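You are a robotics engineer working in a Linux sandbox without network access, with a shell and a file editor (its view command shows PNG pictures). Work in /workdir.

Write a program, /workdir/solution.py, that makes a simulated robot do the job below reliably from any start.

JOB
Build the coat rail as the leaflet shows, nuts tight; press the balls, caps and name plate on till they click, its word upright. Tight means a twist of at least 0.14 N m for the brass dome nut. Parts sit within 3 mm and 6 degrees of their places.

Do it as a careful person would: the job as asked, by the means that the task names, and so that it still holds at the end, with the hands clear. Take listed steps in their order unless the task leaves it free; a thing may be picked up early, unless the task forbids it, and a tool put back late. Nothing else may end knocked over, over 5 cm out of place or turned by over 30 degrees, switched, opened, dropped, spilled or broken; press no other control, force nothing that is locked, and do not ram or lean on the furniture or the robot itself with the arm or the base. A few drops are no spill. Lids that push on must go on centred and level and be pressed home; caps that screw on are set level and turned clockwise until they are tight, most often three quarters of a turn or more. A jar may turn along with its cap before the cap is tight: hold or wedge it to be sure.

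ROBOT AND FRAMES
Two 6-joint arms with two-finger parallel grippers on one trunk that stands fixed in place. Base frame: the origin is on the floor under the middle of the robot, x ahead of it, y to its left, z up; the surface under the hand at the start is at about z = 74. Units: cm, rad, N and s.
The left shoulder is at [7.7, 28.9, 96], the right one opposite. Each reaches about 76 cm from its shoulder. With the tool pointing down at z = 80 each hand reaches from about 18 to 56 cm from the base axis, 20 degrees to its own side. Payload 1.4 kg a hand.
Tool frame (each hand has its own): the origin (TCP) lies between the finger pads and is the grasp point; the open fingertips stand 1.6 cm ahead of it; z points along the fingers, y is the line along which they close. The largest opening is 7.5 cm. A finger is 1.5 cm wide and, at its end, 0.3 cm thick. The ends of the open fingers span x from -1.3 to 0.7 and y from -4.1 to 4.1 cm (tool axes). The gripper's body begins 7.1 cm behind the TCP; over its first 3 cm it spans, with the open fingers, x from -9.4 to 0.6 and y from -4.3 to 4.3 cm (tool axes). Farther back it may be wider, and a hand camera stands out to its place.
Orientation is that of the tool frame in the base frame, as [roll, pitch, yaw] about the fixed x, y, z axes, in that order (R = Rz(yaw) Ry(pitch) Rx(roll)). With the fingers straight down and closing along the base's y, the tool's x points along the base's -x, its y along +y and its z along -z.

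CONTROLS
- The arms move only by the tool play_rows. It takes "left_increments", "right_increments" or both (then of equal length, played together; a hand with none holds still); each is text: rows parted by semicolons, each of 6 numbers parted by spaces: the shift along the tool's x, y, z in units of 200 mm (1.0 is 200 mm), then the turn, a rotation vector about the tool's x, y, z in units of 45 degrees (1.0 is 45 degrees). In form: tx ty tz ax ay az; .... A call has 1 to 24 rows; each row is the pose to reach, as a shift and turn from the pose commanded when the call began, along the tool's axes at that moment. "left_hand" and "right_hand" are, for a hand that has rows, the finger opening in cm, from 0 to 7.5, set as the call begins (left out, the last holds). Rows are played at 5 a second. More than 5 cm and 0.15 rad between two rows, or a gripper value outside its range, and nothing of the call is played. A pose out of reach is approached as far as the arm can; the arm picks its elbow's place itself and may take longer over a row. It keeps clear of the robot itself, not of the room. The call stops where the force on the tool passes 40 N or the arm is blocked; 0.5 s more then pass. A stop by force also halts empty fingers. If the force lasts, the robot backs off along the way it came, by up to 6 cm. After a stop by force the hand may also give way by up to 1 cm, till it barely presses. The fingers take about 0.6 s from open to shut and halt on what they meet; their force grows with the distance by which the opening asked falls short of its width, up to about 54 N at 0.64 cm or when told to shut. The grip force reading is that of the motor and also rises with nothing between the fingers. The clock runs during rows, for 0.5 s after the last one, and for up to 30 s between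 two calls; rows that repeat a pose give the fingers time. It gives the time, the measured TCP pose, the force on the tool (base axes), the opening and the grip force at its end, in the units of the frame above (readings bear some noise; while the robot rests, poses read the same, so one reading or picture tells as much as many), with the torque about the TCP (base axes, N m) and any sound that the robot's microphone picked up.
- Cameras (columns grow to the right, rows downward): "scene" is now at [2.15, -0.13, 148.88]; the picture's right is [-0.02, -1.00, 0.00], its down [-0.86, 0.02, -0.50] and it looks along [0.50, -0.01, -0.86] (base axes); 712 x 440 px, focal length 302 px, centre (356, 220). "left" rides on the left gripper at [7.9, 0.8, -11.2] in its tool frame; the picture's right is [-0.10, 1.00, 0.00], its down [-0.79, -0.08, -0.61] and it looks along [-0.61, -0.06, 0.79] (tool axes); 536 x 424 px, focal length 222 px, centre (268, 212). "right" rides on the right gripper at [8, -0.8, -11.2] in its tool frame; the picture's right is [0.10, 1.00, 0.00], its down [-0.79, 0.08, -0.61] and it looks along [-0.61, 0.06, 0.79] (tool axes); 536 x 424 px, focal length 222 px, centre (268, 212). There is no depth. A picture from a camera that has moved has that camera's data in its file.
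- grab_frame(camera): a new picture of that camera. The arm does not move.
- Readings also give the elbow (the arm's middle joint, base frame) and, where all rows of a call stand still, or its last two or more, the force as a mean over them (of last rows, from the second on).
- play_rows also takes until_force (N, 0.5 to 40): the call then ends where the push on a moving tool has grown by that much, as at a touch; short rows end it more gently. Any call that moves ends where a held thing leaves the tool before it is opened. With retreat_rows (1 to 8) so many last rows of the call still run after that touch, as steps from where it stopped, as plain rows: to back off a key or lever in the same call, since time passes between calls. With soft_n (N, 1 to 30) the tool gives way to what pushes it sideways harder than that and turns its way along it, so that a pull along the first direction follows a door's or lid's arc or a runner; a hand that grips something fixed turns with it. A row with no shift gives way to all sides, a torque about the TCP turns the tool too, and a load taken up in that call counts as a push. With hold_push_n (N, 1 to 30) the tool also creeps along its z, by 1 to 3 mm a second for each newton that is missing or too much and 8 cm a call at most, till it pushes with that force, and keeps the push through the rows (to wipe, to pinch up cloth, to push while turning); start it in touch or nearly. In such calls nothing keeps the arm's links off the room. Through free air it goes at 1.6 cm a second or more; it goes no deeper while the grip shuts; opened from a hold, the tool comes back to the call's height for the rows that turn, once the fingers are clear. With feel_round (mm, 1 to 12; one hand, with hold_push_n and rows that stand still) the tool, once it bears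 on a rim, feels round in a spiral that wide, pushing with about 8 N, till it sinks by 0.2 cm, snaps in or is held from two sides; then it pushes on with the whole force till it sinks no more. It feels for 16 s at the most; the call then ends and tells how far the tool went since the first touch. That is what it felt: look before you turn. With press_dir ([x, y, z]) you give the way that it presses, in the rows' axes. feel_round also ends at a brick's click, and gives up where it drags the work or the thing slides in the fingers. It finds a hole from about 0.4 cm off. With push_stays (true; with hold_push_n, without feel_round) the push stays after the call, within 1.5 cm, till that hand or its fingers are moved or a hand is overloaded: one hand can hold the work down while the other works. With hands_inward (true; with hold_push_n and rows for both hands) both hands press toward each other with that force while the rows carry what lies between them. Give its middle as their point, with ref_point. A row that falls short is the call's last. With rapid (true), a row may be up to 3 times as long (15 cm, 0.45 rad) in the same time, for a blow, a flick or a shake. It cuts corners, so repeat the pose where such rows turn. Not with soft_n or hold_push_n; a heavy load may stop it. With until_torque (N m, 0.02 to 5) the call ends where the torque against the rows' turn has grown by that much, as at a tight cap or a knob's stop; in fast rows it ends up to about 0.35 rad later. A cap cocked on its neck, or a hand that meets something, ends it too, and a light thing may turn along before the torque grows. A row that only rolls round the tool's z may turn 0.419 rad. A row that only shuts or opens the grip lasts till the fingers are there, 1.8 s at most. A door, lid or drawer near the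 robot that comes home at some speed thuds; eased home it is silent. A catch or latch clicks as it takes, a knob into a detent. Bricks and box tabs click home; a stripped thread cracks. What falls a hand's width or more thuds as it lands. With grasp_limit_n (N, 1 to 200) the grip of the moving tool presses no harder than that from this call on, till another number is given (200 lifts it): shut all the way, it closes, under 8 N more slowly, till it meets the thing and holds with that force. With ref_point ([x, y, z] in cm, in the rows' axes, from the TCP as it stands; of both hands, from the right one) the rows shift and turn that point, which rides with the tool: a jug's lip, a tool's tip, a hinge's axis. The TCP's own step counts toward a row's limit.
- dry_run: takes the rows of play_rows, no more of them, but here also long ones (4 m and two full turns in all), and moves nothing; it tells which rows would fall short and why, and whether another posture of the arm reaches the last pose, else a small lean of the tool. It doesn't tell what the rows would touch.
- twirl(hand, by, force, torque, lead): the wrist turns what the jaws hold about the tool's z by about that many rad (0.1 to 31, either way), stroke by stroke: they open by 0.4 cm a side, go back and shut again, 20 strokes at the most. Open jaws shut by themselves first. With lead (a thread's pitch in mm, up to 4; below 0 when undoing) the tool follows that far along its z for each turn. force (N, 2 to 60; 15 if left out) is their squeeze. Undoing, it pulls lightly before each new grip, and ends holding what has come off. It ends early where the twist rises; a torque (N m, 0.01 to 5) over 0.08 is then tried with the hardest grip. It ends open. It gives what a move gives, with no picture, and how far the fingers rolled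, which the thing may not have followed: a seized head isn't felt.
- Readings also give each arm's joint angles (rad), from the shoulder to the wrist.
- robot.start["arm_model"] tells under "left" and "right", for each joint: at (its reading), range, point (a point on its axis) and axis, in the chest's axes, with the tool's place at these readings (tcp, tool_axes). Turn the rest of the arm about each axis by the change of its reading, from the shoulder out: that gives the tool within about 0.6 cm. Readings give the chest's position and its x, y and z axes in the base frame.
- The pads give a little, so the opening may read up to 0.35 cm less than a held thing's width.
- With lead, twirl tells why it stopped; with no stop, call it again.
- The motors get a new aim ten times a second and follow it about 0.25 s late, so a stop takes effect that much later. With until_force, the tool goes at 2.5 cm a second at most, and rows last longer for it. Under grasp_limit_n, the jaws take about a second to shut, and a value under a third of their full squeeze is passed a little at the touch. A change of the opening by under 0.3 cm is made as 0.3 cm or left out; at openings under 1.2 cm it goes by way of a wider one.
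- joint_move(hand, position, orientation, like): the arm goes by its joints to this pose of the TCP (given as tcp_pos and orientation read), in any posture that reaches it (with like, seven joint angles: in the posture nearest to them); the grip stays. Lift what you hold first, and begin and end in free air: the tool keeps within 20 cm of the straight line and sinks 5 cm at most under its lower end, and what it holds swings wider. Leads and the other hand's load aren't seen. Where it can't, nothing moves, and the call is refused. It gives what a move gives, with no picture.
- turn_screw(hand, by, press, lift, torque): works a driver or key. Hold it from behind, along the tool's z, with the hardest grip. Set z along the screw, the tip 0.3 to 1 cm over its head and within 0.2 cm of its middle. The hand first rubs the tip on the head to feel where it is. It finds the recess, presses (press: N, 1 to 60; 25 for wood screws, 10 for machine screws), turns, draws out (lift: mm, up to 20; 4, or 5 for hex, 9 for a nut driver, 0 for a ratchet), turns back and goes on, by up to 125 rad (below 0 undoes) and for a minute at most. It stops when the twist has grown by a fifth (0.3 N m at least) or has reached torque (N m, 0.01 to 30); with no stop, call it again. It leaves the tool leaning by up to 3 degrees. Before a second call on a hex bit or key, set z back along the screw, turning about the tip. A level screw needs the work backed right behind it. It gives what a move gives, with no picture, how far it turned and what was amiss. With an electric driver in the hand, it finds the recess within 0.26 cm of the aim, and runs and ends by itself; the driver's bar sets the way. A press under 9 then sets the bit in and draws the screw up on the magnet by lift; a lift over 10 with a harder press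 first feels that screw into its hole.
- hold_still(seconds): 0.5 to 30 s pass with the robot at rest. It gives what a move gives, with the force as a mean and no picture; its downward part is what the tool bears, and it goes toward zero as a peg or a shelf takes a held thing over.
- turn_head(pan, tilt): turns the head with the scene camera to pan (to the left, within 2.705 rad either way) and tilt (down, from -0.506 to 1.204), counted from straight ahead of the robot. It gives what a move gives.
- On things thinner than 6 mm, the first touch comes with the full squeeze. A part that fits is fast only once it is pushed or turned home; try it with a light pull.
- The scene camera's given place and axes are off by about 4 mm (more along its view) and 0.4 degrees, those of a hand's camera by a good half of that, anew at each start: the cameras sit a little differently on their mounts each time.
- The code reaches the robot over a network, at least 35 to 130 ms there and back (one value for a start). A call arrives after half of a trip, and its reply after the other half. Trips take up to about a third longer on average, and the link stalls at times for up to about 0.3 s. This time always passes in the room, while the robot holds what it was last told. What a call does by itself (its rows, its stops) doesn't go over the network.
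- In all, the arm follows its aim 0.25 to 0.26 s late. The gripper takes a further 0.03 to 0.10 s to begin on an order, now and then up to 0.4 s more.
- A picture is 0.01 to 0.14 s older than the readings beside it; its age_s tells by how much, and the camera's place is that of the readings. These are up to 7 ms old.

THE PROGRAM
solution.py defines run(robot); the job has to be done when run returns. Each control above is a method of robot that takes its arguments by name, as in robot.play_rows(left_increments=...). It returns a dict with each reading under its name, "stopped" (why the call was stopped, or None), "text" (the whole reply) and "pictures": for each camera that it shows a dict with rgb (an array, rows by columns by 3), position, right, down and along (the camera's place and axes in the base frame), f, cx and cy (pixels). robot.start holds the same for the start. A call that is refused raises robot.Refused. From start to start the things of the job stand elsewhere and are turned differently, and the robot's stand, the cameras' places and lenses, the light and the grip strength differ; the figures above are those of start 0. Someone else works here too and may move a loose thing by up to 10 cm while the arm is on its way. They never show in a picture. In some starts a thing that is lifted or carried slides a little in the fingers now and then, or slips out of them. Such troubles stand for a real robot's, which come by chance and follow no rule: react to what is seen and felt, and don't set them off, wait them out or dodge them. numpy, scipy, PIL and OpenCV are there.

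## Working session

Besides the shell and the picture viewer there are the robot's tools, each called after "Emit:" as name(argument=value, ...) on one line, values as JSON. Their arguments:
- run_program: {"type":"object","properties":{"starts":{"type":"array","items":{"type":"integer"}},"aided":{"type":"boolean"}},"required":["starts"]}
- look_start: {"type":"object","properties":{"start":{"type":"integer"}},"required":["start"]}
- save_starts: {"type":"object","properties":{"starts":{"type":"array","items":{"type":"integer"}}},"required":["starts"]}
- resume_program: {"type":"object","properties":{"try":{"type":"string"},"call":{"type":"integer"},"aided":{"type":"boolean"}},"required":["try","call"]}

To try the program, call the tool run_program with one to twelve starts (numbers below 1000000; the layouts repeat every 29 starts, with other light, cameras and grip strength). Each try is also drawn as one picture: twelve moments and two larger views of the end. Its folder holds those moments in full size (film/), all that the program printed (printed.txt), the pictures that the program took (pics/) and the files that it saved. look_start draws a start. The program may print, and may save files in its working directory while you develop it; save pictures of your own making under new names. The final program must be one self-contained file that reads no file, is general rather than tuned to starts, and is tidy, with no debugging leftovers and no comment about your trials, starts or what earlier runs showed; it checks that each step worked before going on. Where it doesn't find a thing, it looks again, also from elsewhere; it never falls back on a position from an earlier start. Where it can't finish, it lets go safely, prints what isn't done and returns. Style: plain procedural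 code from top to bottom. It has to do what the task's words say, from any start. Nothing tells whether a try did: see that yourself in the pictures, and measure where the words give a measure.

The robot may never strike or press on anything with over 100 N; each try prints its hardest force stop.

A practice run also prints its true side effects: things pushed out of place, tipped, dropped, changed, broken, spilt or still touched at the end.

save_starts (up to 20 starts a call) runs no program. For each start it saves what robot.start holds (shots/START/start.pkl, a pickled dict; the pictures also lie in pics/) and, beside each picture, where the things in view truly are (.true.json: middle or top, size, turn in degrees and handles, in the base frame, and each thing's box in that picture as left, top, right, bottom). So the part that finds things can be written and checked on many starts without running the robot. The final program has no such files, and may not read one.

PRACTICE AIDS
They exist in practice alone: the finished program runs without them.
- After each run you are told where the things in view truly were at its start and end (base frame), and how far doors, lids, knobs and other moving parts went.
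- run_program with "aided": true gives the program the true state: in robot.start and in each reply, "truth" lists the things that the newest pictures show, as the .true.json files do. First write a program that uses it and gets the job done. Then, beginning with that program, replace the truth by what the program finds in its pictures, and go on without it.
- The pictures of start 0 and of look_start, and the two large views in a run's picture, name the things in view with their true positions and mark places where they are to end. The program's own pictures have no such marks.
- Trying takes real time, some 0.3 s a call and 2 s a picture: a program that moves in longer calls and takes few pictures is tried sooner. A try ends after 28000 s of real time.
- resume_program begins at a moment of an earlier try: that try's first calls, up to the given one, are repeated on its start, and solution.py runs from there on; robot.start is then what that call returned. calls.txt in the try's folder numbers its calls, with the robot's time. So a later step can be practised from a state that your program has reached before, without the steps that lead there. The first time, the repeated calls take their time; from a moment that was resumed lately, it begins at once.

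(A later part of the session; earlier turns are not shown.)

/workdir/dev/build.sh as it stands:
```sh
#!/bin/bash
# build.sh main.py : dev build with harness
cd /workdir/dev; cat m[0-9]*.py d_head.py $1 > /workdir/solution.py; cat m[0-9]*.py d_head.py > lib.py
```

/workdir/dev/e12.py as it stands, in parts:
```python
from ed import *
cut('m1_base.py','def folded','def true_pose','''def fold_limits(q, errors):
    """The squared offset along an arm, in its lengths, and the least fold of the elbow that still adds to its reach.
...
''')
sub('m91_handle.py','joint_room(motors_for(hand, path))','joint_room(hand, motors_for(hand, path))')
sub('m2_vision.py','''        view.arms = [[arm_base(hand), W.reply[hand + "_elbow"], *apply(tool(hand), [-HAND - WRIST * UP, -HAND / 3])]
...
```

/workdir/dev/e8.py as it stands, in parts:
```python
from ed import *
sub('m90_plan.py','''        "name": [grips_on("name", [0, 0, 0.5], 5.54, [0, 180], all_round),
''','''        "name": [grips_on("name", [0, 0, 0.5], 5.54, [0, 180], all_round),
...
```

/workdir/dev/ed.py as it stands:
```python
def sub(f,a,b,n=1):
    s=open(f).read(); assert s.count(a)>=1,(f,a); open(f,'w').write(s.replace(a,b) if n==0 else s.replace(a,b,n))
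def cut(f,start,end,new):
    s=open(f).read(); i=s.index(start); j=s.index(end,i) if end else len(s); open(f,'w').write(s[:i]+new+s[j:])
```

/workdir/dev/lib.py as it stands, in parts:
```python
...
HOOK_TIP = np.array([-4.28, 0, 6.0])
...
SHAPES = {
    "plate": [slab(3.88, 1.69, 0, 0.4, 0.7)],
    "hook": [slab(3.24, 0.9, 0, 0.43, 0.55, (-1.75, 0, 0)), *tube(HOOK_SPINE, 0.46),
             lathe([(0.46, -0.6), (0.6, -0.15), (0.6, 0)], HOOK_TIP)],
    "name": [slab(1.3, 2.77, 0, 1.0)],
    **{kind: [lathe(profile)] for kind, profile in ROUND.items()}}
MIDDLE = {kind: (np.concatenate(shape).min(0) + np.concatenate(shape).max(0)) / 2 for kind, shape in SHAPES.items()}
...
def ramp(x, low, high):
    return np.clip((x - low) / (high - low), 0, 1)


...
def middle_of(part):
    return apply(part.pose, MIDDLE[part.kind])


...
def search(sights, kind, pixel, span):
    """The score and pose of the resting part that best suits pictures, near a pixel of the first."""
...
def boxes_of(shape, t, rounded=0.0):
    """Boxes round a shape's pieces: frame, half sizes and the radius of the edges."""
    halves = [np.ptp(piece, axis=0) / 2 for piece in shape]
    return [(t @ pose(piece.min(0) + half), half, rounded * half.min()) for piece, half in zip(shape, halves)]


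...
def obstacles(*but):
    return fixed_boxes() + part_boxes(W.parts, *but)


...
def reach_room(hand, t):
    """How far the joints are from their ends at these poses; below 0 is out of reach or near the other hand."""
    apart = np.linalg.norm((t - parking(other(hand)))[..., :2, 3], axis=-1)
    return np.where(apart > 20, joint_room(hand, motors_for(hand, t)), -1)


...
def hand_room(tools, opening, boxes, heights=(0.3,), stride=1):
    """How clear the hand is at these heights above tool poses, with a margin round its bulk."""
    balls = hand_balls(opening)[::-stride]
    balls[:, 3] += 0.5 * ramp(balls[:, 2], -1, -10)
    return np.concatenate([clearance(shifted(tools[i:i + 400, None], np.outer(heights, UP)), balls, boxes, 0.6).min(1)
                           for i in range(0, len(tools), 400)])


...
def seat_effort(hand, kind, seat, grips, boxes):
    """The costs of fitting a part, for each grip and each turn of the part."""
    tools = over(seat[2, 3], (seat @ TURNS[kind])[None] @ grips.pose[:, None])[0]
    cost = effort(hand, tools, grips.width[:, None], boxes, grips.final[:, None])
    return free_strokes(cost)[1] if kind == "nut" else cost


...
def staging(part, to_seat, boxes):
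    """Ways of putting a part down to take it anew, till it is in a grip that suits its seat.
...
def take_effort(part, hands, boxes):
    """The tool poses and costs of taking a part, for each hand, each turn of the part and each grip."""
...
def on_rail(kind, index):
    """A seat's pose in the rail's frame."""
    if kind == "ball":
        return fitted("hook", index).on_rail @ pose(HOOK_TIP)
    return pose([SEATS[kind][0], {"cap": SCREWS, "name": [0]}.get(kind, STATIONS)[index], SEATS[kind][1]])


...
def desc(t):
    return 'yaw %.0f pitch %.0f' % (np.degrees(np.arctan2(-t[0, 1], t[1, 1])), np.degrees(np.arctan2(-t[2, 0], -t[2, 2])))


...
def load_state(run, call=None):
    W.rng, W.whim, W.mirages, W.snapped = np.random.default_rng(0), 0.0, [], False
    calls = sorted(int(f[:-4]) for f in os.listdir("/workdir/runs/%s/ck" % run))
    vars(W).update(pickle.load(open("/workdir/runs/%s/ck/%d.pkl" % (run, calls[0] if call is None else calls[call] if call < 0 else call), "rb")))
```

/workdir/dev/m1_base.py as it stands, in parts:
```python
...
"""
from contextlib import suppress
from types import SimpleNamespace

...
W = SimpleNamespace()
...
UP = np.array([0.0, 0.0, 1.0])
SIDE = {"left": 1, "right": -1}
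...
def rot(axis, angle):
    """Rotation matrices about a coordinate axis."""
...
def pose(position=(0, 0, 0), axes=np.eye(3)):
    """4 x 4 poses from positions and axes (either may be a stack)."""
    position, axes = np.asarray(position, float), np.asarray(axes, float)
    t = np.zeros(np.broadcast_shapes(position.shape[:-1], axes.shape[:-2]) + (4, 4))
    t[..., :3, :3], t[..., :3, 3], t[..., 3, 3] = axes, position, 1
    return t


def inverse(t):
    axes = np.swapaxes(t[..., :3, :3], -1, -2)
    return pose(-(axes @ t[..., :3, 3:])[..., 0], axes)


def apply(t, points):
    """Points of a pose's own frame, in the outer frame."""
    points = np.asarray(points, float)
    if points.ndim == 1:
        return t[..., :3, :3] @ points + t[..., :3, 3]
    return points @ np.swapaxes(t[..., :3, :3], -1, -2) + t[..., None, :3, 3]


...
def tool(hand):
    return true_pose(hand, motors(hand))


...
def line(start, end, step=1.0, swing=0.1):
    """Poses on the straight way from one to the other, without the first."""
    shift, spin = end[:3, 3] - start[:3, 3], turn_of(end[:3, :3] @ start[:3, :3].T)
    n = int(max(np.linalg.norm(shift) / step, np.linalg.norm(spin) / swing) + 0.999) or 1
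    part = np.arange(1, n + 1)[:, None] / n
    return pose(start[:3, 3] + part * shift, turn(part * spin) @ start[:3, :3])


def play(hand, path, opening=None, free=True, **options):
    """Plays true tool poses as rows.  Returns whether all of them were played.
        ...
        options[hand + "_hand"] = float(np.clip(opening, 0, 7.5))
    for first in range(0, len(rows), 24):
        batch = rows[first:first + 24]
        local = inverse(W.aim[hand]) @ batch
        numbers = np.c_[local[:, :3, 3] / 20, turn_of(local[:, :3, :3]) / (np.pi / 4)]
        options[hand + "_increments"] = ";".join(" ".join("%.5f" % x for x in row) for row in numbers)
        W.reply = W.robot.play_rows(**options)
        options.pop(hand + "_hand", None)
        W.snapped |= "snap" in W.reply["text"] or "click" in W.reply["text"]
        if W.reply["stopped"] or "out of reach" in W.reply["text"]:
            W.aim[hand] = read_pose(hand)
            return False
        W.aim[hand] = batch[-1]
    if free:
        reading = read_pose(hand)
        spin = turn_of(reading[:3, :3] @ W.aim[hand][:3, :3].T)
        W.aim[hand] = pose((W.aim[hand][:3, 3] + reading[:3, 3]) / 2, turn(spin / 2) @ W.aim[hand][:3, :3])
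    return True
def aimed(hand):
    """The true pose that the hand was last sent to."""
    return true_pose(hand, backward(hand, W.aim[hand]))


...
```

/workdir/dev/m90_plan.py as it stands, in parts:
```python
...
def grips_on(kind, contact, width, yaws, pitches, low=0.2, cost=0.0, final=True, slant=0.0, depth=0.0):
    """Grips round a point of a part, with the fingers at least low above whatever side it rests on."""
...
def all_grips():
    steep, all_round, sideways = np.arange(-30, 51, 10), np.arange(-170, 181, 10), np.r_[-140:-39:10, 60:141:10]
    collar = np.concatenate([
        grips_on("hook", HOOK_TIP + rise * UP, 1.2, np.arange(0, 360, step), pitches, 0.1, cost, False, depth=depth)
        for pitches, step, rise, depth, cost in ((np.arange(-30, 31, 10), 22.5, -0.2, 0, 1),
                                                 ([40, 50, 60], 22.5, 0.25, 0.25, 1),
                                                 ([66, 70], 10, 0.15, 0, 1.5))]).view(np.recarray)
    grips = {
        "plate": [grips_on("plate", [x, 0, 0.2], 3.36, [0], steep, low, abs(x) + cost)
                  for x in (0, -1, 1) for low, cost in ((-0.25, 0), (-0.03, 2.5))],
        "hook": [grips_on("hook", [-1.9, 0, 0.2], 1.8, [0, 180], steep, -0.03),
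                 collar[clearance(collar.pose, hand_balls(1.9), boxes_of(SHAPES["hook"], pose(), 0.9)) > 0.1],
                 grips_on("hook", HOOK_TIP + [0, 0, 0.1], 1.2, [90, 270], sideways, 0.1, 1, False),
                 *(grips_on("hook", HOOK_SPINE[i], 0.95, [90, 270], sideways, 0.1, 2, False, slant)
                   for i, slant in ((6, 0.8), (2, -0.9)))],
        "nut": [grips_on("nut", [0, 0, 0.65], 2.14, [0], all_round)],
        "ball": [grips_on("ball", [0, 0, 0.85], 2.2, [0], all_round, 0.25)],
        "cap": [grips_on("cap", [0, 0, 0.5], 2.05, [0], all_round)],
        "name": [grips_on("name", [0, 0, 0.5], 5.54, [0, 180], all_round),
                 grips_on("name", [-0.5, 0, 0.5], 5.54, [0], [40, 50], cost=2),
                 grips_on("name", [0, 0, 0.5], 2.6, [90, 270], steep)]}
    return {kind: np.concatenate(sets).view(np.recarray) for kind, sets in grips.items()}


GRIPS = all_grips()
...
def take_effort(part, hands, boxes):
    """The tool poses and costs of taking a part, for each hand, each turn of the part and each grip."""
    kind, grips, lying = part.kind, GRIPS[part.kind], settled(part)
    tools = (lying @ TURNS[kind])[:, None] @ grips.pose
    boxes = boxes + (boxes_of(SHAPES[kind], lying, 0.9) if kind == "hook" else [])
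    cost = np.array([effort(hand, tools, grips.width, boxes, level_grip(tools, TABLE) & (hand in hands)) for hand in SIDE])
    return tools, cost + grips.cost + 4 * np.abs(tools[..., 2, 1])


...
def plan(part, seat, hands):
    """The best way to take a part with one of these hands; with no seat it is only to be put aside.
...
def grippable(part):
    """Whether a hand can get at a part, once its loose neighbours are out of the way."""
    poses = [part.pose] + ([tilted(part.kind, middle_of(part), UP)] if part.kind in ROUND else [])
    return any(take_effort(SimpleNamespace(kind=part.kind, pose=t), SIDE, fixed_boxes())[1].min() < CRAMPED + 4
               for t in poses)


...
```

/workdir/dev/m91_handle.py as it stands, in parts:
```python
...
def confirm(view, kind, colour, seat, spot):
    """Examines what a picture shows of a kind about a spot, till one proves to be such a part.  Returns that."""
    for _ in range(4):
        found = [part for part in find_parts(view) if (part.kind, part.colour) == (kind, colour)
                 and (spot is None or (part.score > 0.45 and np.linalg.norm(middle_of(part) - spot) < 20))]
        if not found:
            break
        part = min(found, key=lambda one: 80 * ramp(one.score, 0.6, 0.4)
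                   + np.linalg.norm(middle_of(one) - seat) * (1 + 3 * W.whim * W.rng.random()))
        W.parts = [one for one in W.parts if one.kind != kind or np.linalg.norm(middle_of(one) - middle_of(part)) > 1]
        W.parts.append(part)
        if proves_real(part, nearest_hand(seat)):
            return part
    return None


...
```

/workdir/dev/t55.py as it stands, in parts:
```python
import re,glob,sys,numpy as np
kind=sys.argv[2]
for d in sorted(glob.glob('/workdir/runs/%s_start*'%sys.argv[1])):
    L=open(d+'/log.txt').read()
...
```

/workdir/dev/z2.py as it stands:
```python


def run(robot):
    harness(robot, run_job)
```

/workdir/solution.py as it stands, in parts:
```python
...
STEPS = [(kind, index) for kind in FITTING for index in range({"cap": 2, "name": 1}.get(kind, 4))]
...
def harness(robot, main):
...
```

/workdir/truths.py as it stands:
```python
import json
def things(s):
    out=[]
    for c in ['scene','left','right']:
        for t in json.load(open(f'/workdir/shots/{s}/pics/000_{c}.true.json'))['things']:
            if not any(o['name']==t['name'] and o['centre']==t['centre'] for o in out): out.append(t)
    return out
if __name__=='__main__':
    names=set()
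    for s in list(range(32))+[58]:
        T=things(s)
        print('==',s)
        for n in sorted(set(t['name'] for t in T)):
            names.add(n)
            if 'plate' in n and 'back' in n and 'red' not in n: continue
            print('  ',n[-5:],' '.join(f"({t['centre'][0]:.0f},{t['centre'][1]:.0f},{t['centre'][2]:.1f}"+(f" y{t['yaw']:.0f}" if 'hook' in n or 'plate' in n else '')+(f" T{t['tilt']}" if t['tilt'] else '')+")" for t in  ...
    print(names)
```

```bash
cd /workdir/dev; awk -F'[][ ]' '$2>=2050 && $2<=2470' ../runs/049_start339/log.txt | grep -E "examine|TROUBLE|SWEEP|plan|CHECKPOINT done|MIRAGE|ASIDE" | cut -c1-170; echo; awk -F'[][ ]' '$2>=2070 && $2<=2200' ../runs/049_start328/log.txt | grep -v "held\|hover" | cut -c1-150 | head -90
```

```text
[2056 3321] CHECKPOINT done ball 0 call 2056 cpu 206 real 6418
[2065 3340] examine right ball [ 75.207 -15.624  75.01 ] -> [ 74.12  -16.032  74.388] tilt 48 yaw 4 [0.08  0.068 0.074]
[2065 3340] MIRAGE a ball is not where it was seen
[2071 3350] examine right ball [ 51.316 -30.199  75.01 ] -> [ 51.176 -30.     74.951] tilt 0 yaw -0 [0.491 0.548 0.653]
[2071 3350] plan right staged 2.675 3.700 yaw 60 pitch 10 [2.2]
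[2095 3389] examine left ball [47.   -5.   75.01] -> [46.605 -5.032 75.195] tilt 0 yaw 0 [0.62  0.639 0.474]
[2095 3389] plan left direct 0.162 3.700 yaw 20 pitch 30 [2.2]
[2138 3441] CHECKPOINT done ball 1 call 2138 cpu 210 real 6547
[2148 3462] examine right ball [77.052 -9.271 75.01 ] -> [76.868 -9.332 74.879] tilt 0 yaw 0 [0.6   0.39  0.405]
[2148 3462] TROUBLE a ball cannot be gripped 
[2167 3535] examine right ball [77.052 -9.271 75.01 ] -> [76.858 -9.236 74.863] tilt 0 yaw 0 [0.391 0.551 0.474]
[2167 3535] TROUBLE a ball cannot be gripped 
[2185 3605] examine right ball [77.052 -9.271 75.01 ] -> [76.738 -9.247 74.986] tilt 0 yaw -0 [0.451 0.338 0.396]
[2185 3605] TROUBLE a ball cannot be gripped 
[2202 3674] examine right ball [ 70.09  -34.399  75.01 ] -> [ 69.797 -34.078  74.885] tilt 0 yaw 0 [0.572 0.449 0.575]
[2202 3674] plan right direct 0.876 3.700 yaw 20 pitch 50 [2.2]
[2251 3741] CHECKPOINT done ball 2 call 2251 cpu 336 real 6902
[2261 3763] examine right ball [77.052 -9.271 75.01 ] -> [76.882 -9.379 74.845] tilt 0 yaw 0 [0.437 0.601 0.463]
[2261 3763] TROUBLE a ball cannot be gripped 
[2279 3835] examine right ball [77.052 -9.271 75.01 ] -> [76.872 -9.333 74.873] tilt 0 yaw -0 [0.532 0.4   0.435]
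[2279 3835] TROUBLE a ball cannot be gripped 
[2297 3905] examine right ball [77.052 -9.271 75.01 ] -> [76.881 -9.16  74.848] tilt 0 yaw -0 [0.486 0.397 0.499]
[2297 3905] TROUBLE a ball cannot be gripped 
[2316 3978] examine right ball [77.052 -9.271 75.01 ] -> [76.866 -9.454 74.906] tilt 0 yaw -0 [0.343 0.596 0.444]
[2316 3978] SWEEP right ball [76.866 -9.454 74.906] [-2.828  2.828  0.   ] 0 yaw 69 pitch 36 [-0.532  0.202 -0.822] 75.457
[2329 4037] examine right ball [75.428 -7.533 75.01 ] -> [75.003 -7.445 75.   ] tilt 0 yaw -0 [0.573 0.351 0.303]
[2329 4037] SWEEP right ball [75.003 -7.445 75.   ] [-0. -2.  0.] 0 yaw 102 pitch 23 [-0.571 -0.122 -0.812] 75.086
[2343 4089] examine right ball [76.003 -8.544 75.01 ] -> [75.722 -8.526 74.817] tilt 0 yaw 0 [0.347 0.552 0.438]
[2343 4089] SWEEP right ball [75.722 -8.526 74.817] [-1.732  1.     0.   ] 0 yaw 70 pitch 38 [-0.485  0.18  -0.856] 75.442
[2357 4139] examine right ball [74.882 -8.087 75.01 ] -> [74.634 -7.94  74.933] tilt 0 yaw -0 [0.464 0.419 0.273]
[2357 4139] SWEEP right ball [74.634 -7.94  74.933] [-0. -8.  0.] 0 yaw 105 pitch 22 [-0.628 -0.172 -0.759] 75.446
[2371 4175] examine right ball [ 76.501 -10.619  75.01 ] -> [ 76.296 -10.6    74.818] tilt 0 yaw -0 [0.558 0.383 0.477]
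[2371 4175] SWEEP right ball [ 76.296 -10.6    74.818] [-0. -4.  0.] 0 yaw -96 pitch -9 [ 0.62  -0.067  0.782] 75.444
[2385 4215] examine right ball [ 77.442 -13.636  75.01 ] -> [ 77.271 -13.515  74.907] tilt 0 yaw 0 [0.404 0.523 0.377]
[2385 4215] SWEEP right ball [ 77.271 -13.515  74.907] [-0. -2.  0.] 0 yaw -56 pitch 24 [0.503 0.336 0.796] 75.323
[2398 4273] examine right ball [ 77.58  -14.698  75.01 ] -> [ 77.398 -14.869  74.94 ] tilt 0 yaw 0 [0.437 0.431 0.487]
[2398 4273] TROUBLE a ball cannot be gripped 
[2417 4348] examine right ball [ 77.581 -14.694  75.01 ] -> [ 77.493 -14.683  74.758] tilt 0 yaw 0 [0.386 0.575 0.434]
[2417 4348] SWEEP right ball [ 77.493 -14.683  74.758] [-0. -8.  0.] 0 yaw -37 pitch 39 [0.415 0.56  0.717] 75.304
[2430 4380] examine right ball [ 77.145 -21.898  75.01 ] -> [ 76.634 -21.889  75.04 ] tilt 0 yaw -0 [0.431 0.387 0.42 ]
[2430 4380] SWEEP right ball [ 76.634 -21.889  75.04 ] [-2.071 -7.727  0.   ] 0 yaw 56 pitch 39 [-0.552  0.369 -0.748] 74.780
[2444 4414] examine right ball [ 77.472 -24.928  75.01 ] -> [ 77.304 -24.926  74.863] tilt 0 yaw 0 [0.446 0.56  0.464]
[2444 4414] SWEEP right ball [ 77.304 -24.926  74.863] [-4.    -6.928  0.   ] 0 yaw -64 pitch 32 [0.539 0.259 0.801] 75.065
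[2458 4444] examine right ball [ 75.494 -31.576  75.01 ] -> [ 75.238 -31.462  74.875] tilt 0 yaw -0 [0.47  0.594 0.147]
[2458 4444] plan right direct 2.622 3.700 yaw -0 pitch 50 [2.2]

[2073 3818]    rail [-0.064  0.067  0.005] -0.004 [0.451 0.465 0.45 ] [0.511 0.61  0.621]
[2073 3818]    tip [-2.615  6.52   6.392] [-0.013 -0.001  0.003] [0.252 0.299 0.339]
[2075 3822]    over [-0.008 -0.023  0.03 ] 0.467
[2077 3824]    down [ 0.04   0.077 -0.027] [-2.4  2.  -0.2]
[2078 3825]    shut 2.070 2.200
[2091 3836]    lower 0.200 [-0.091  0.096  0.878] [-1.7  0.5  0.5]
[2092 3836]    lower 0.400 [ 0.012 -0.003  0.618] [-1.1  0.8 -0.5]
[2093 3837]    lower 0.600 [0.044 0.038 0.598] [-0.3  0.4  0.8]
[2094 3838]    lower 0.800 [0.081 0.098 0.278] [-2.6  0.4  0.7]
[2095 3839]    lower 1.000 [ 0.002 -0.006  0.079] [ 0.1 -0.1 -0.3]
[2096 3840]    lower 1.200 [0.019 0.021 0.009] [-1.2 -0.1  2.2]
[2097 3840]    lower 1.400 [ 0.011  0.056 -0.071] [-1.9 -0.3  4.3]
[2097 3840]    tap 0 -0.07 [ 0.011  0.056 -0.071] F [-1.9 -0.3  4.3] T [0.02 0.07 0.01] gap 2.070
[2098 3841]    push [-0.006 -0.001 -0.449] F [-2.8  0.5  3. ] T [ 0.01  0.08 -0.02] gap 2.070
[2099 3842]    push [-0.026 -0.005 -0.523] F [-3.1  0.   9.2] T [ 0.    0.08 -0.02] gap 2.070
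[2100 3843]    push [-0.026  0.013 -0.558] F [-4.3  1.3 10.7] T [-0.01  0.06  0.01] gap 2.070
[2101 3844]    push [ 0.    -0.008 -0.674] F [-5.9  0.4 13.9] T [0.   0.13 0.01] gap 2.070
[2102 3844]    push [-0.009  0.008 -0.728] F [-6.2  1.5 15.6] T [ 0.04  0.12 -0.04] gap 2.070
[2103 3845]    push [-0.027  0.028 -0.811] F [-7.8  1.5 18.8] T [-0.01  0.11  0.02] gap 2.070
[2104 3846]    push [-0.022  0.035 -0.874] F [-9.5  1.4 19.5] T [ 0.03  0.07 -0.01] gap 2.070
[2105 3847]    push [-0.018  0.017 -0.92 ] F [-10.6   0.9  20.9] T [0.03 0.1  0.01] gap 2.070
[2106 3848]    push [-0.044  0.012 -1.058] F [-12.9   1.2  24.7] T [0.04 0.09 0.01] gap 2.070
[2107 3848]    push [-0.082  0.032 -1.163] F [-12.8   2.   26. ] T [0.01 0.14 0.  ] gap 2.070
[2108 3849]    push [-0.123  0.08  -1.385] F [-11.9   2.1  25.6] T [0.02 0.12 0.01] gap 2.070
[2112 3854] TROUBLE a ball does not snap in 
[2119 3867]    rail [ 0.012  0.098 -0.052] -0.002 [0.441 0.465 0.338] [-2.044  0.208  2.186]
[2119 3867] check ball 1 [0.023 0.002 0.174] [-0.018 -0.009  0.   ] [0.433 0.59  0.391]
[2121 3872] plan left direct 0.307 3.700 yaw -40 pitch 41 [2.2]
[2127 3886]    rail [ 0.058  0.105 -0.105] -0.001 [0.348 0.432 0.488] [-0.113 -1.333  1.583]
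[2127 3886]    tip [-2.471  6.518  6.249] [-0.01   0.002 -0.039] [0.078 0.073 0.014]
[2129 3889]    over [ 0.026  0.184 -0.015] 0.396
[2131 3891]    down [-0.04  -0.011  0.032] [ 0.7 -1.  -0.5]
[2132 3892]    shut 2.070 2.200
[2133 3893]    lower 0.200 [0.036 0.131 0.011] [-2.1  0.5  5.1]
[2133 3893]    tap 0 0.01 [0.036 0.131 0.011] F [-2.1  0.5  5.1] T [0.05 0.   0.02] gap 2.070
[2134 3894]    push [ 0.027  0.008 -0.045] F [-1.8  0.9  8.3] T [ 0.03  0.04 -0.05] gap 2.070
[2135 3895]    push [ 0.01  -0.017 -0.079] F [-3.4  1.4 10.1] T [ 0.05  0.04 -0.04] gap 2.070
[2136 3896]    push [-0.053 -0.063 -0.145] F [-3.9  3.9 12. ] T [ 0.07  0.07 -0.01] gap 2.070
[2137 3896]    push [-0.028 -0.027 -0.245] F [-5.2  3.4 15. ] T [ 0.08  0.1  -0.06] gap 2.070
[2138 3897]    push [-0.052 -0.048 -0.307] F [-7.8  3.4 17.1] T [ 0.03  0.08 -0.05] gap 2.070
[2139 3898]    push [-0.062 -0.008 -0.364] F [-6.2  4.  18.4] T [-0.03  0.12 -0.06] gap 2.070
[2140 3899]    push [-0.063 -0.03  -0.435] F [-8.9  4.1 20.6] T [ 0.04  0.08 -0.01] gap 2.070
[2141 3899]    push [-0.106 -0.035 -0.541] F [-10.8   6.   23.5] T [ 0.05  0.06 -0.02] gap 2.070
[2142 3900]    push [-0.125 -0.013 -0.631] F [-11.2   5.1  25.9] T [ 0.    0.09 -0.04] gap 2.070
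[2143 3901]    push [-0.199  0.004 -0.875] F [-10.    5.5  25.7] T [0.04 0.1  0.02] gap 2.070
[2144 3902]    push [-0.248  0.015 -1.087] F [-10.6   4.7  26. ] T [-0.02  0.11  0.  ] gap 2.070
[2145 3903]    push [-0.308  0.033 -1.239] F [-10.8   5.7  27.6] T [ 0.    0.09 -0.03] gap 2.070
[2149 3908] TROUBLE a ball does not snap in 
[2156 3918]    rail [ 0.02   0.142 -0.044] -0.002 [0.476 0.36  0.427] [ 1.988 -1.358 -0.122]
[2156 3918] check ball 1 [-0.007 -0.006  0.147] [-0.022  0.023 -0.   ] [0.606 0.406 0.592]
[2158 3924] plan left direct 0.337 3.700 yaw 0 pitch 29 [2.2]
[2164 3937]    rail [-0.015  0.064 -0.057] -0.004 [0.396 0.353 0.511] [0.241 0.617 0.583]
[2164 3937]    tip [-2.57   6.52   6.329] [-0.045  0.035 -0.023] [0.025 0.117 0.014]
[2166 3941]    over [0.023 0.073 0.02 ] 0.426
[2169 3944]    down [ 0.006  0.005 -0.083] [ 3.6 -1.6  0.7]
[2170 3945]    shut 2.030 2.200
[2171 3946]    lower 0.200 [ 0.059  0.046 -0.025] [-1.1  1.6  1.8]
[2172 3947]    lower 0.400 [ 0.059  0.106 -0.094] [-0.3 -0.3  5.9]
[2172 3947]    tap 0 -0.07 [ 0.059  0.106 -0.094] F [-0.3 -0.3  5.9] T [0.02 0.05 0.02] gap 2.030
[2173 3948]    push [ 0.052  0.067 -0.184] F [-5.2  0.6  7.4] T [0.02 0.04 0.01] gap 2.030
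[2174 3948]    push [ 0.009 -0.035 -0.211] F [-2.4 -0.1 11.7] T [0.04 0.03 0.  ] gap 2.030
[2175 3949]    push [ 0.027  0.003 -0.329] F [-5.7  1.3 11.1] T [ 0.06  0.07 -0.01] gap 2.030
[2176 3950]    push [ 0.002  0.001 -0.373] F [-3.6  1.1 15.6] T [0.02 0.09 0.04] gap 2.030
[2177 3951]    push [-0.069  0.028 -0.411] F [-4.4  0.2 16.9] T [0.04 0.11 0.  ] gap 2.030
[2178 3952]    push [-0.029  0.013 -0.437] F [-3.8  1.3 19.1] T [0.03 0.09 0.03] gap 2.030
[2179 3952]    push [-0.057  0.044 -0.533] F [-4.9  0.9 20.8] T [ 0.02  0.06 -0.02] gap 2.030
[2180 3953]    push [-0.058  0.018 -0.608] F [-5.8  1.2 23.1] T [0.07 0.05 0.01] gap 2.030
[2181 3953]    >> play_rows {} ['heard: snap']
[2181 3954]    push [-0.053  0.104 -0.753] F [-7.7  0.4 25.6] T [0.24 0.19 0.05] gap 2.030
[2190 3967]    rail [-0.016  0.032  0.01 ] -0.003 [0.465 0.52  0.313] [ 1.113 -1.044  1.037]
[2190 3967] check ball 1 [-0.011  0.039  0.053] [ 0.011 -0.002 -0.   ] [0.539 0.644 0.471]
[2190 3967] CHECKPOINT done ball 1 call 2190 cpu 1163 real 7107
[2199 3989] examine left ball [43.564 -7.113 75.01 ] -> [43.489 -6.922 75.082] tilt 0 yaw -0 [0.393 0.554 0.503]
[2199 3989]  ball [43.489 -6.922 75.082]
[2199 3989] plan left direct 0.249 3.700 yaw -0 pitch 40 [2.2]
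```

```bash
cd /workdir/dev
cat > t104.py <<'E'
import glob,re,numpy as np,collections
F=collections.defaultdict(list); Z=collections.defaultdict(list)
for d in sorted(glob.glob('/workdir/runs/0[34][0-9]_start*')):
    run=d.split('/')[-1]
    if int(run[:3]) not in (37,38,43,48,49): continue
    L=open(d+'/log.txt').read().split('\n'); kind=None; fs=[]
    for i,l in enumerate(L):
        m=re.search(r'CHECKPOINT hover (\w+)',l)
        if m: kind=m[1]
        if 'heard: snap' in l:
            m=re.search(r'F \[(.*?)\]',' '.join(L[i+1:i+2]))
            if m: f=np.array(m[1].split(),float); F[kind].append(f[2]); fs.append('%s%.0f'%(kind[0],f[2]))
        if 'does not snap' in l: print(run,l)
        m=re.search(r'check (cap|ball|name) \d \[(.*?)\]',l)
        if m and 'done' in L[i+1]: Z[m[1]].append(float(m[2].split()[2]))
    if int(run[:3])==49: print(run,*fs)
for k,v in F.items(): print(k,len(v),np.histogram(v,np.arange(0,37,3))[0],max(v))
for k,v in Z.items(): print(k,np.percentile(v,[0,5,25,50,75,95,100]).round(2))
E
python t104.py; grep -h "heard:" ../runs/0[34][0-9]_start*/log.txt | sed -E "s/.*(heard: [a-z ,]*).*/\1/" | sort | uniq -c
```

```text
037_start18 [1096 1779] TROUBLE a ball does not snap in
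037_start49 [1948 3117] TROUBLE a ball does not snap in
037_start49 [2299 3612] TROUBLE a ball does not snap in
037_start8 [1279 2034] TROUBLE a ball does not snap in
037_start9 [1870 3020] TROUBLE a ball does not snap in
038_start117 [1447 2300] TROUBLE a ball does not snap in 
043_start204 [1334 2121] TROUBLE a ball does not snap in 
043_start207 [1219 1972] TROUBLE a ball does not snap in 
043_start211 [1321 1995] TROUBLE a ball does not snap in 
048_start517 [1316 2180] TROUBLE a ball does not snap in 
048_start560 [2823 4535] TROUBLE a name does not snap in 
049_start291 b26 b17 b26 b15 c19 c28 n15
049_start298 b22 b23 b25 b20 c23 c16 n15
049_start299 b16 b10 b22 c15 c21 n28
049_start300 b19 b20 b14 b22 c24 c20 n13
049_start305 b12 b16 b12 b26 c26 c13 n25
049_start306 b15 b12 b15 b22 c25 c28 n20
049_start307 b20 b22 b18 b23 c22 c19 n21
049_start310 b16 b25 b25 b25 c28 c28 n22
049_start313 b19 b12 b14 b13 c21 c10 n25
049_start314 b26 b22 b14 b14 c21 c11 n16
049_start328 [2112 3854] TROUBLE a ball does not snap in 
049_start328 [2149 3908] TROUBLE a ball does not snap in 
049_start328 b17 b26 b14 c21 c27 n28
049_start339 b20 b17 b18 b20 c16 c22 n16
ball 230 [ 0  0  3 12 38 48 38 38 46  7  0  0] 28.1
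cap 119 [ 0  0  1  5 17 18 22 26 18 12  0  0] 28.8
name 59 [ 0  0  0  0  6  6 16 21  7  3  0  0] 27.9
cap [-0.15 -0.1  -0.07 -0.05 -0.02  0.04  0.11]
name [-0.14 -0.11 -0.06 -0.03 -0.01  0.03  0.07]
ball [-0.11 -0.06 -0.01  0.02  0.05  0.1   0.18]
      1 heard: pop
    491 heard: snap
      5 heard: thud
```

```bash
cd /workdir/dev; export OMP_NUM_THREADS=1 OPENBLAS_NUM_THREADS=1; cat > e13.py <<'E'
from ed import *
sub('m90_plan.py','''        grips_on("hook", HOOK_TIP + rise * UP, 1.2, np.arange(0, 360, step), pitches, 0.1, cost, False, depth=depth)
''','''        grips_on("hook", HOOK_TIP + rise * UP, 1.2, np.arange(0, 360, step), pitches, -np.inf, cost, False, depth=depth)
''')
sub('m90_plan.py','''                                                 ([66, 70], 10, 0.15, 0, 1.5))]).view(np.recarray)
''','''                                                 ([66, 70], 10, 0.15, 0, 1.5),
                                                 ([70], 10, 0.15, -0.15, 1.5),
                                                 ([70], 10, 0.15, -0.3, 1.5))]).view(np.recarray)
''')
sub('m90_plan.py','''    return tools, cost + grips.cost + 4 * np.abs(tools[..., 2, 1])
''','''    if kind == "hook" and lying[2, 2] > 0.9:
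        # The very fingertips would squeeze a standing hook's collar out.
        cost += 5 * ramp(apply(inverse(grips.pose), HOOK_TIP)[:, 2], 1.1, 1.5) * ~grips.final
    return tools, cost + grips.cost + 4 * np.abs(tools[..., 2, 1])
''')
sub('m1_base.py','''        W.snapped |= "snap" in W.reply["text"] or "click" in W.reply["text"]
''','''        # A part snaps or clicks as it goes home, and pops as it comes loose again.
        for sound in re.findall(r"\\b(snap|click|pop)", W.reply["text"]):
            W.snapped = sound != "pop"
''')
sub('m1_base.py','from contextlib import suppress\n','import re\nfrom contextlib import suppress\n')
sub('m91_handle.py','''    W.parts.append(part)
    play(hand, [tool(hand)], free=False)
''','''    W.parts.append(part)
    play(hand, line(aimed(hand), tool(hand), 0.4), free=False)
''')
E
python e13.py && ./build.sh z2.py && cat > t105.py <<'E'
from dv import *
import time
for run,mid,yaw in (('049_start299',[73.47,42.39,77],106),('049_start299',[79.848,41.721,77],103),('049_start299',[80.1,41.721,77],103),('049_start299',[80.3,41.721,77],103),('049_start328',[79.6,41.4,77],103),('049_start300',[80.1,47.1,77],42)):
    load_state(run); W.held=None; W.working=None
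    R=rot(2,np.radians(yaw)); t=pose(np.array(mid)*[1,1,0]+74*UP-R@MIDDLE['hook']*[1,1,0],R)
    part=SimpleNamespace(kind='hook',colour=None,pose=t); W.parts=[p for p in W.parts if np.linalg.norm(middle_of(p)-mid)>2 and not (p.kind=='hook' and middle_of(p)[0]<mid[0] and middle_of(p)[0]>70)]+[part]
    t0=time.time(); w=plan(part,W.rail@on_rail('hook',3),SIDE)
    print(run,mid,grippable(part),w and (round(w.cost,1),desc(w.pose@w.grip.pose[0]),apply(inverse(w.grip.pose[0]),HOOK_TIP),w.opening),round(time.time()-t0,1))
print(len(GRIPS['hook']))
E
python t105.py; grep -rn "heard" ../runs/049_start310/calls.txt | head -3
```

```text
049_start299 [73.47, 42.39, 77] True (np.float64(5.5), 'yaw -6 pitch 60', array([ 0.117, -0.   ,  0.925]), np.float64(2.7)) 0.5
049_start299 [79.848, 41.721, 77] True (np.float64(12.6), 'yaw 3 pitch 70', array([ 0.041, -0.   ,  1.101]), np.float64(2.7)) 0.4
049_start299 [80.1, 41.721, 77] True (np.float64(15.7), 'yaw 13 pitch 70', array([-0.148,  0.   ,  1.396]), np.float64(2.7)) 0.4
049_start299 [80.3, 41.721, 77] False None 0.0
049_start328 [79.6, 41.4, 77] True (np.float64(15.8), 'yaw 3 pitch 70', array([ 0.041, -0.   ,  1.101]), np.float64(2.7)) 0.5
049_start300 [80.1, 47.1, 77] True (np.float64(5.9), 'yaw 22 pitch 70', array([0.041, 0.   , 1.101]), np.float64(2.7)) 0.8
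414
```

```bash
cd /workdir/dev; export OMP_NUM_THREADS=1 OPENBLAS_NUM_THREADS=1; cat > t106.py <<'E'
from dv import *
for run,mid,yaw in (('049_start299',[79.848,41.721,77],103),('049_start328',[79.6,41.4,77],103)):
    load_state(run); W.held=None; W.working=None
    R=rot(2,np.radians(yaw)); t=pose(np.array(mid)*[1,1,0]+74*UP-R@MIDDLE['hook']*[1,1,0],R)
    part=SimpleNamespace(kind='hook',colour=None,pose=t); W.parts=[p for p in W.parts if np.linalg.norm(middle_of(p)-mid)>2 and not (p.kind=='hook' and middle_of(p)[0]<mid[0] and middle_of(p)[0]>70)]+[part]
    print([middle_of(p).round() for p in W.parts if p.kind=='hook'])
    g=GRIPS['hook']; boxes=obstacles(part)
    tools,take=take_effort(part,SIDE,boxes)
    to_seat=np.array([seat_effort(h,'hook',W.rail@on_rail('hook',3),g,boxes).min(1) for h in SIDE])
    pl,on,to_put=staging(part,to_seat,boxes)
    own=boxes_of(SHAPES['hook'],t,.9)
    for i in np.flatnonzero(np.isfinite(take[0,0])):
        print(desc(tools[0,i]),'bite %.2f'%apply(inverse(g.pose[i]),HOOK_TIP)[2],'take %.1f put %.1f'%(take[0,0,i],to_put[0,i]),'room',hand_room(tools[0,i][None],1.9,boxes,(.3,1.2,2.4)),hand_room(tools[0,i][None],1.9,own,(.3,1.2,2.4)),reach_room('left',tools[0,i]).round(3))
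E
python t106.py
```

```text
[array([58., 38., 77.]), array([62., 50., 77.]), array([81., 42., 75.]), array([80., 42., 77.])]
yaw 3 pitch 70 bite 1.10 take 4.7 put 7.9 room [0.289] [0.303] 0.057
yaw 13 pitch 70 bite 1.10 take 4.7 put 7.9 room [0.289] [0.35] 0.056
yaw 3 pitch 70 bite 1.25 take 5.9 put 7.9 room [0.34] [0.313] 0.088
yaw 13 pitch 70 bite 1.25 take 5.9 put 7.9 room [0.34] [0.35] 0.088
yaw 3 pitch 70 bite 1.40 take 7.2 put 7.9 room [0.392] [0.318] 0.117
yaw 13 pitch 70 bite 1.40 take 7.2 put 7.9 room [0.392] [0.35] 0.116
yaw 13 pitch 70 bite 1.40 take 6.6 put 8.0 room [0.212] [0.357] 0.126
[array([57., 38., 77.]), array([62., 50., 77.]), array([81., 42., 75.]), array([80., 41., 77.])]
yaw 3 pitch 70 bite 1.10 take 3.3 put 12.4 room [0.289] [0.303] 0.122
yaw 13 pitch 70 bite 1.10 take 3.4 put 13.0 room [0.289] [0.35] 0.118
yaw 3 pitch 70 bite 1.25 take 4.8 put 12.5 room [0.34] [0.313] 0.149
yaw 13 pitch 70 bite 1.25 take 4.8 put 13.0 room [0.34] [0.35] 0.145
yaw -7 pitch 70 bite 1.40 take 8.5 put 12.3 room [0.392] [0.265] 0.057
yaw 3 pitch 70 bite 1.40 take 6.5 put 12.5 room [0.392] [0.318] 0.173
yaw 13 pitch 70 bite 1.40 take 6.5 put 13.0 room [0.392] [0.35] 0.17
yaw 13 pitch 70 bite 1.40 take 6.1 put 13.0 room [0.212] [0.357] 0.178
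```

```bash
cd /workdir/dev; cat > z5.py <<'E'


def run(robot):
    STEPS[:] = STEPS[:8]
    harness(robot, run_job)
E
./build.sh z5.py; tail -4 ../solution.py
```

```text
def run(robot):
    STEPS[:] = STEPS[:8]
    harness(robot, run_job)
```

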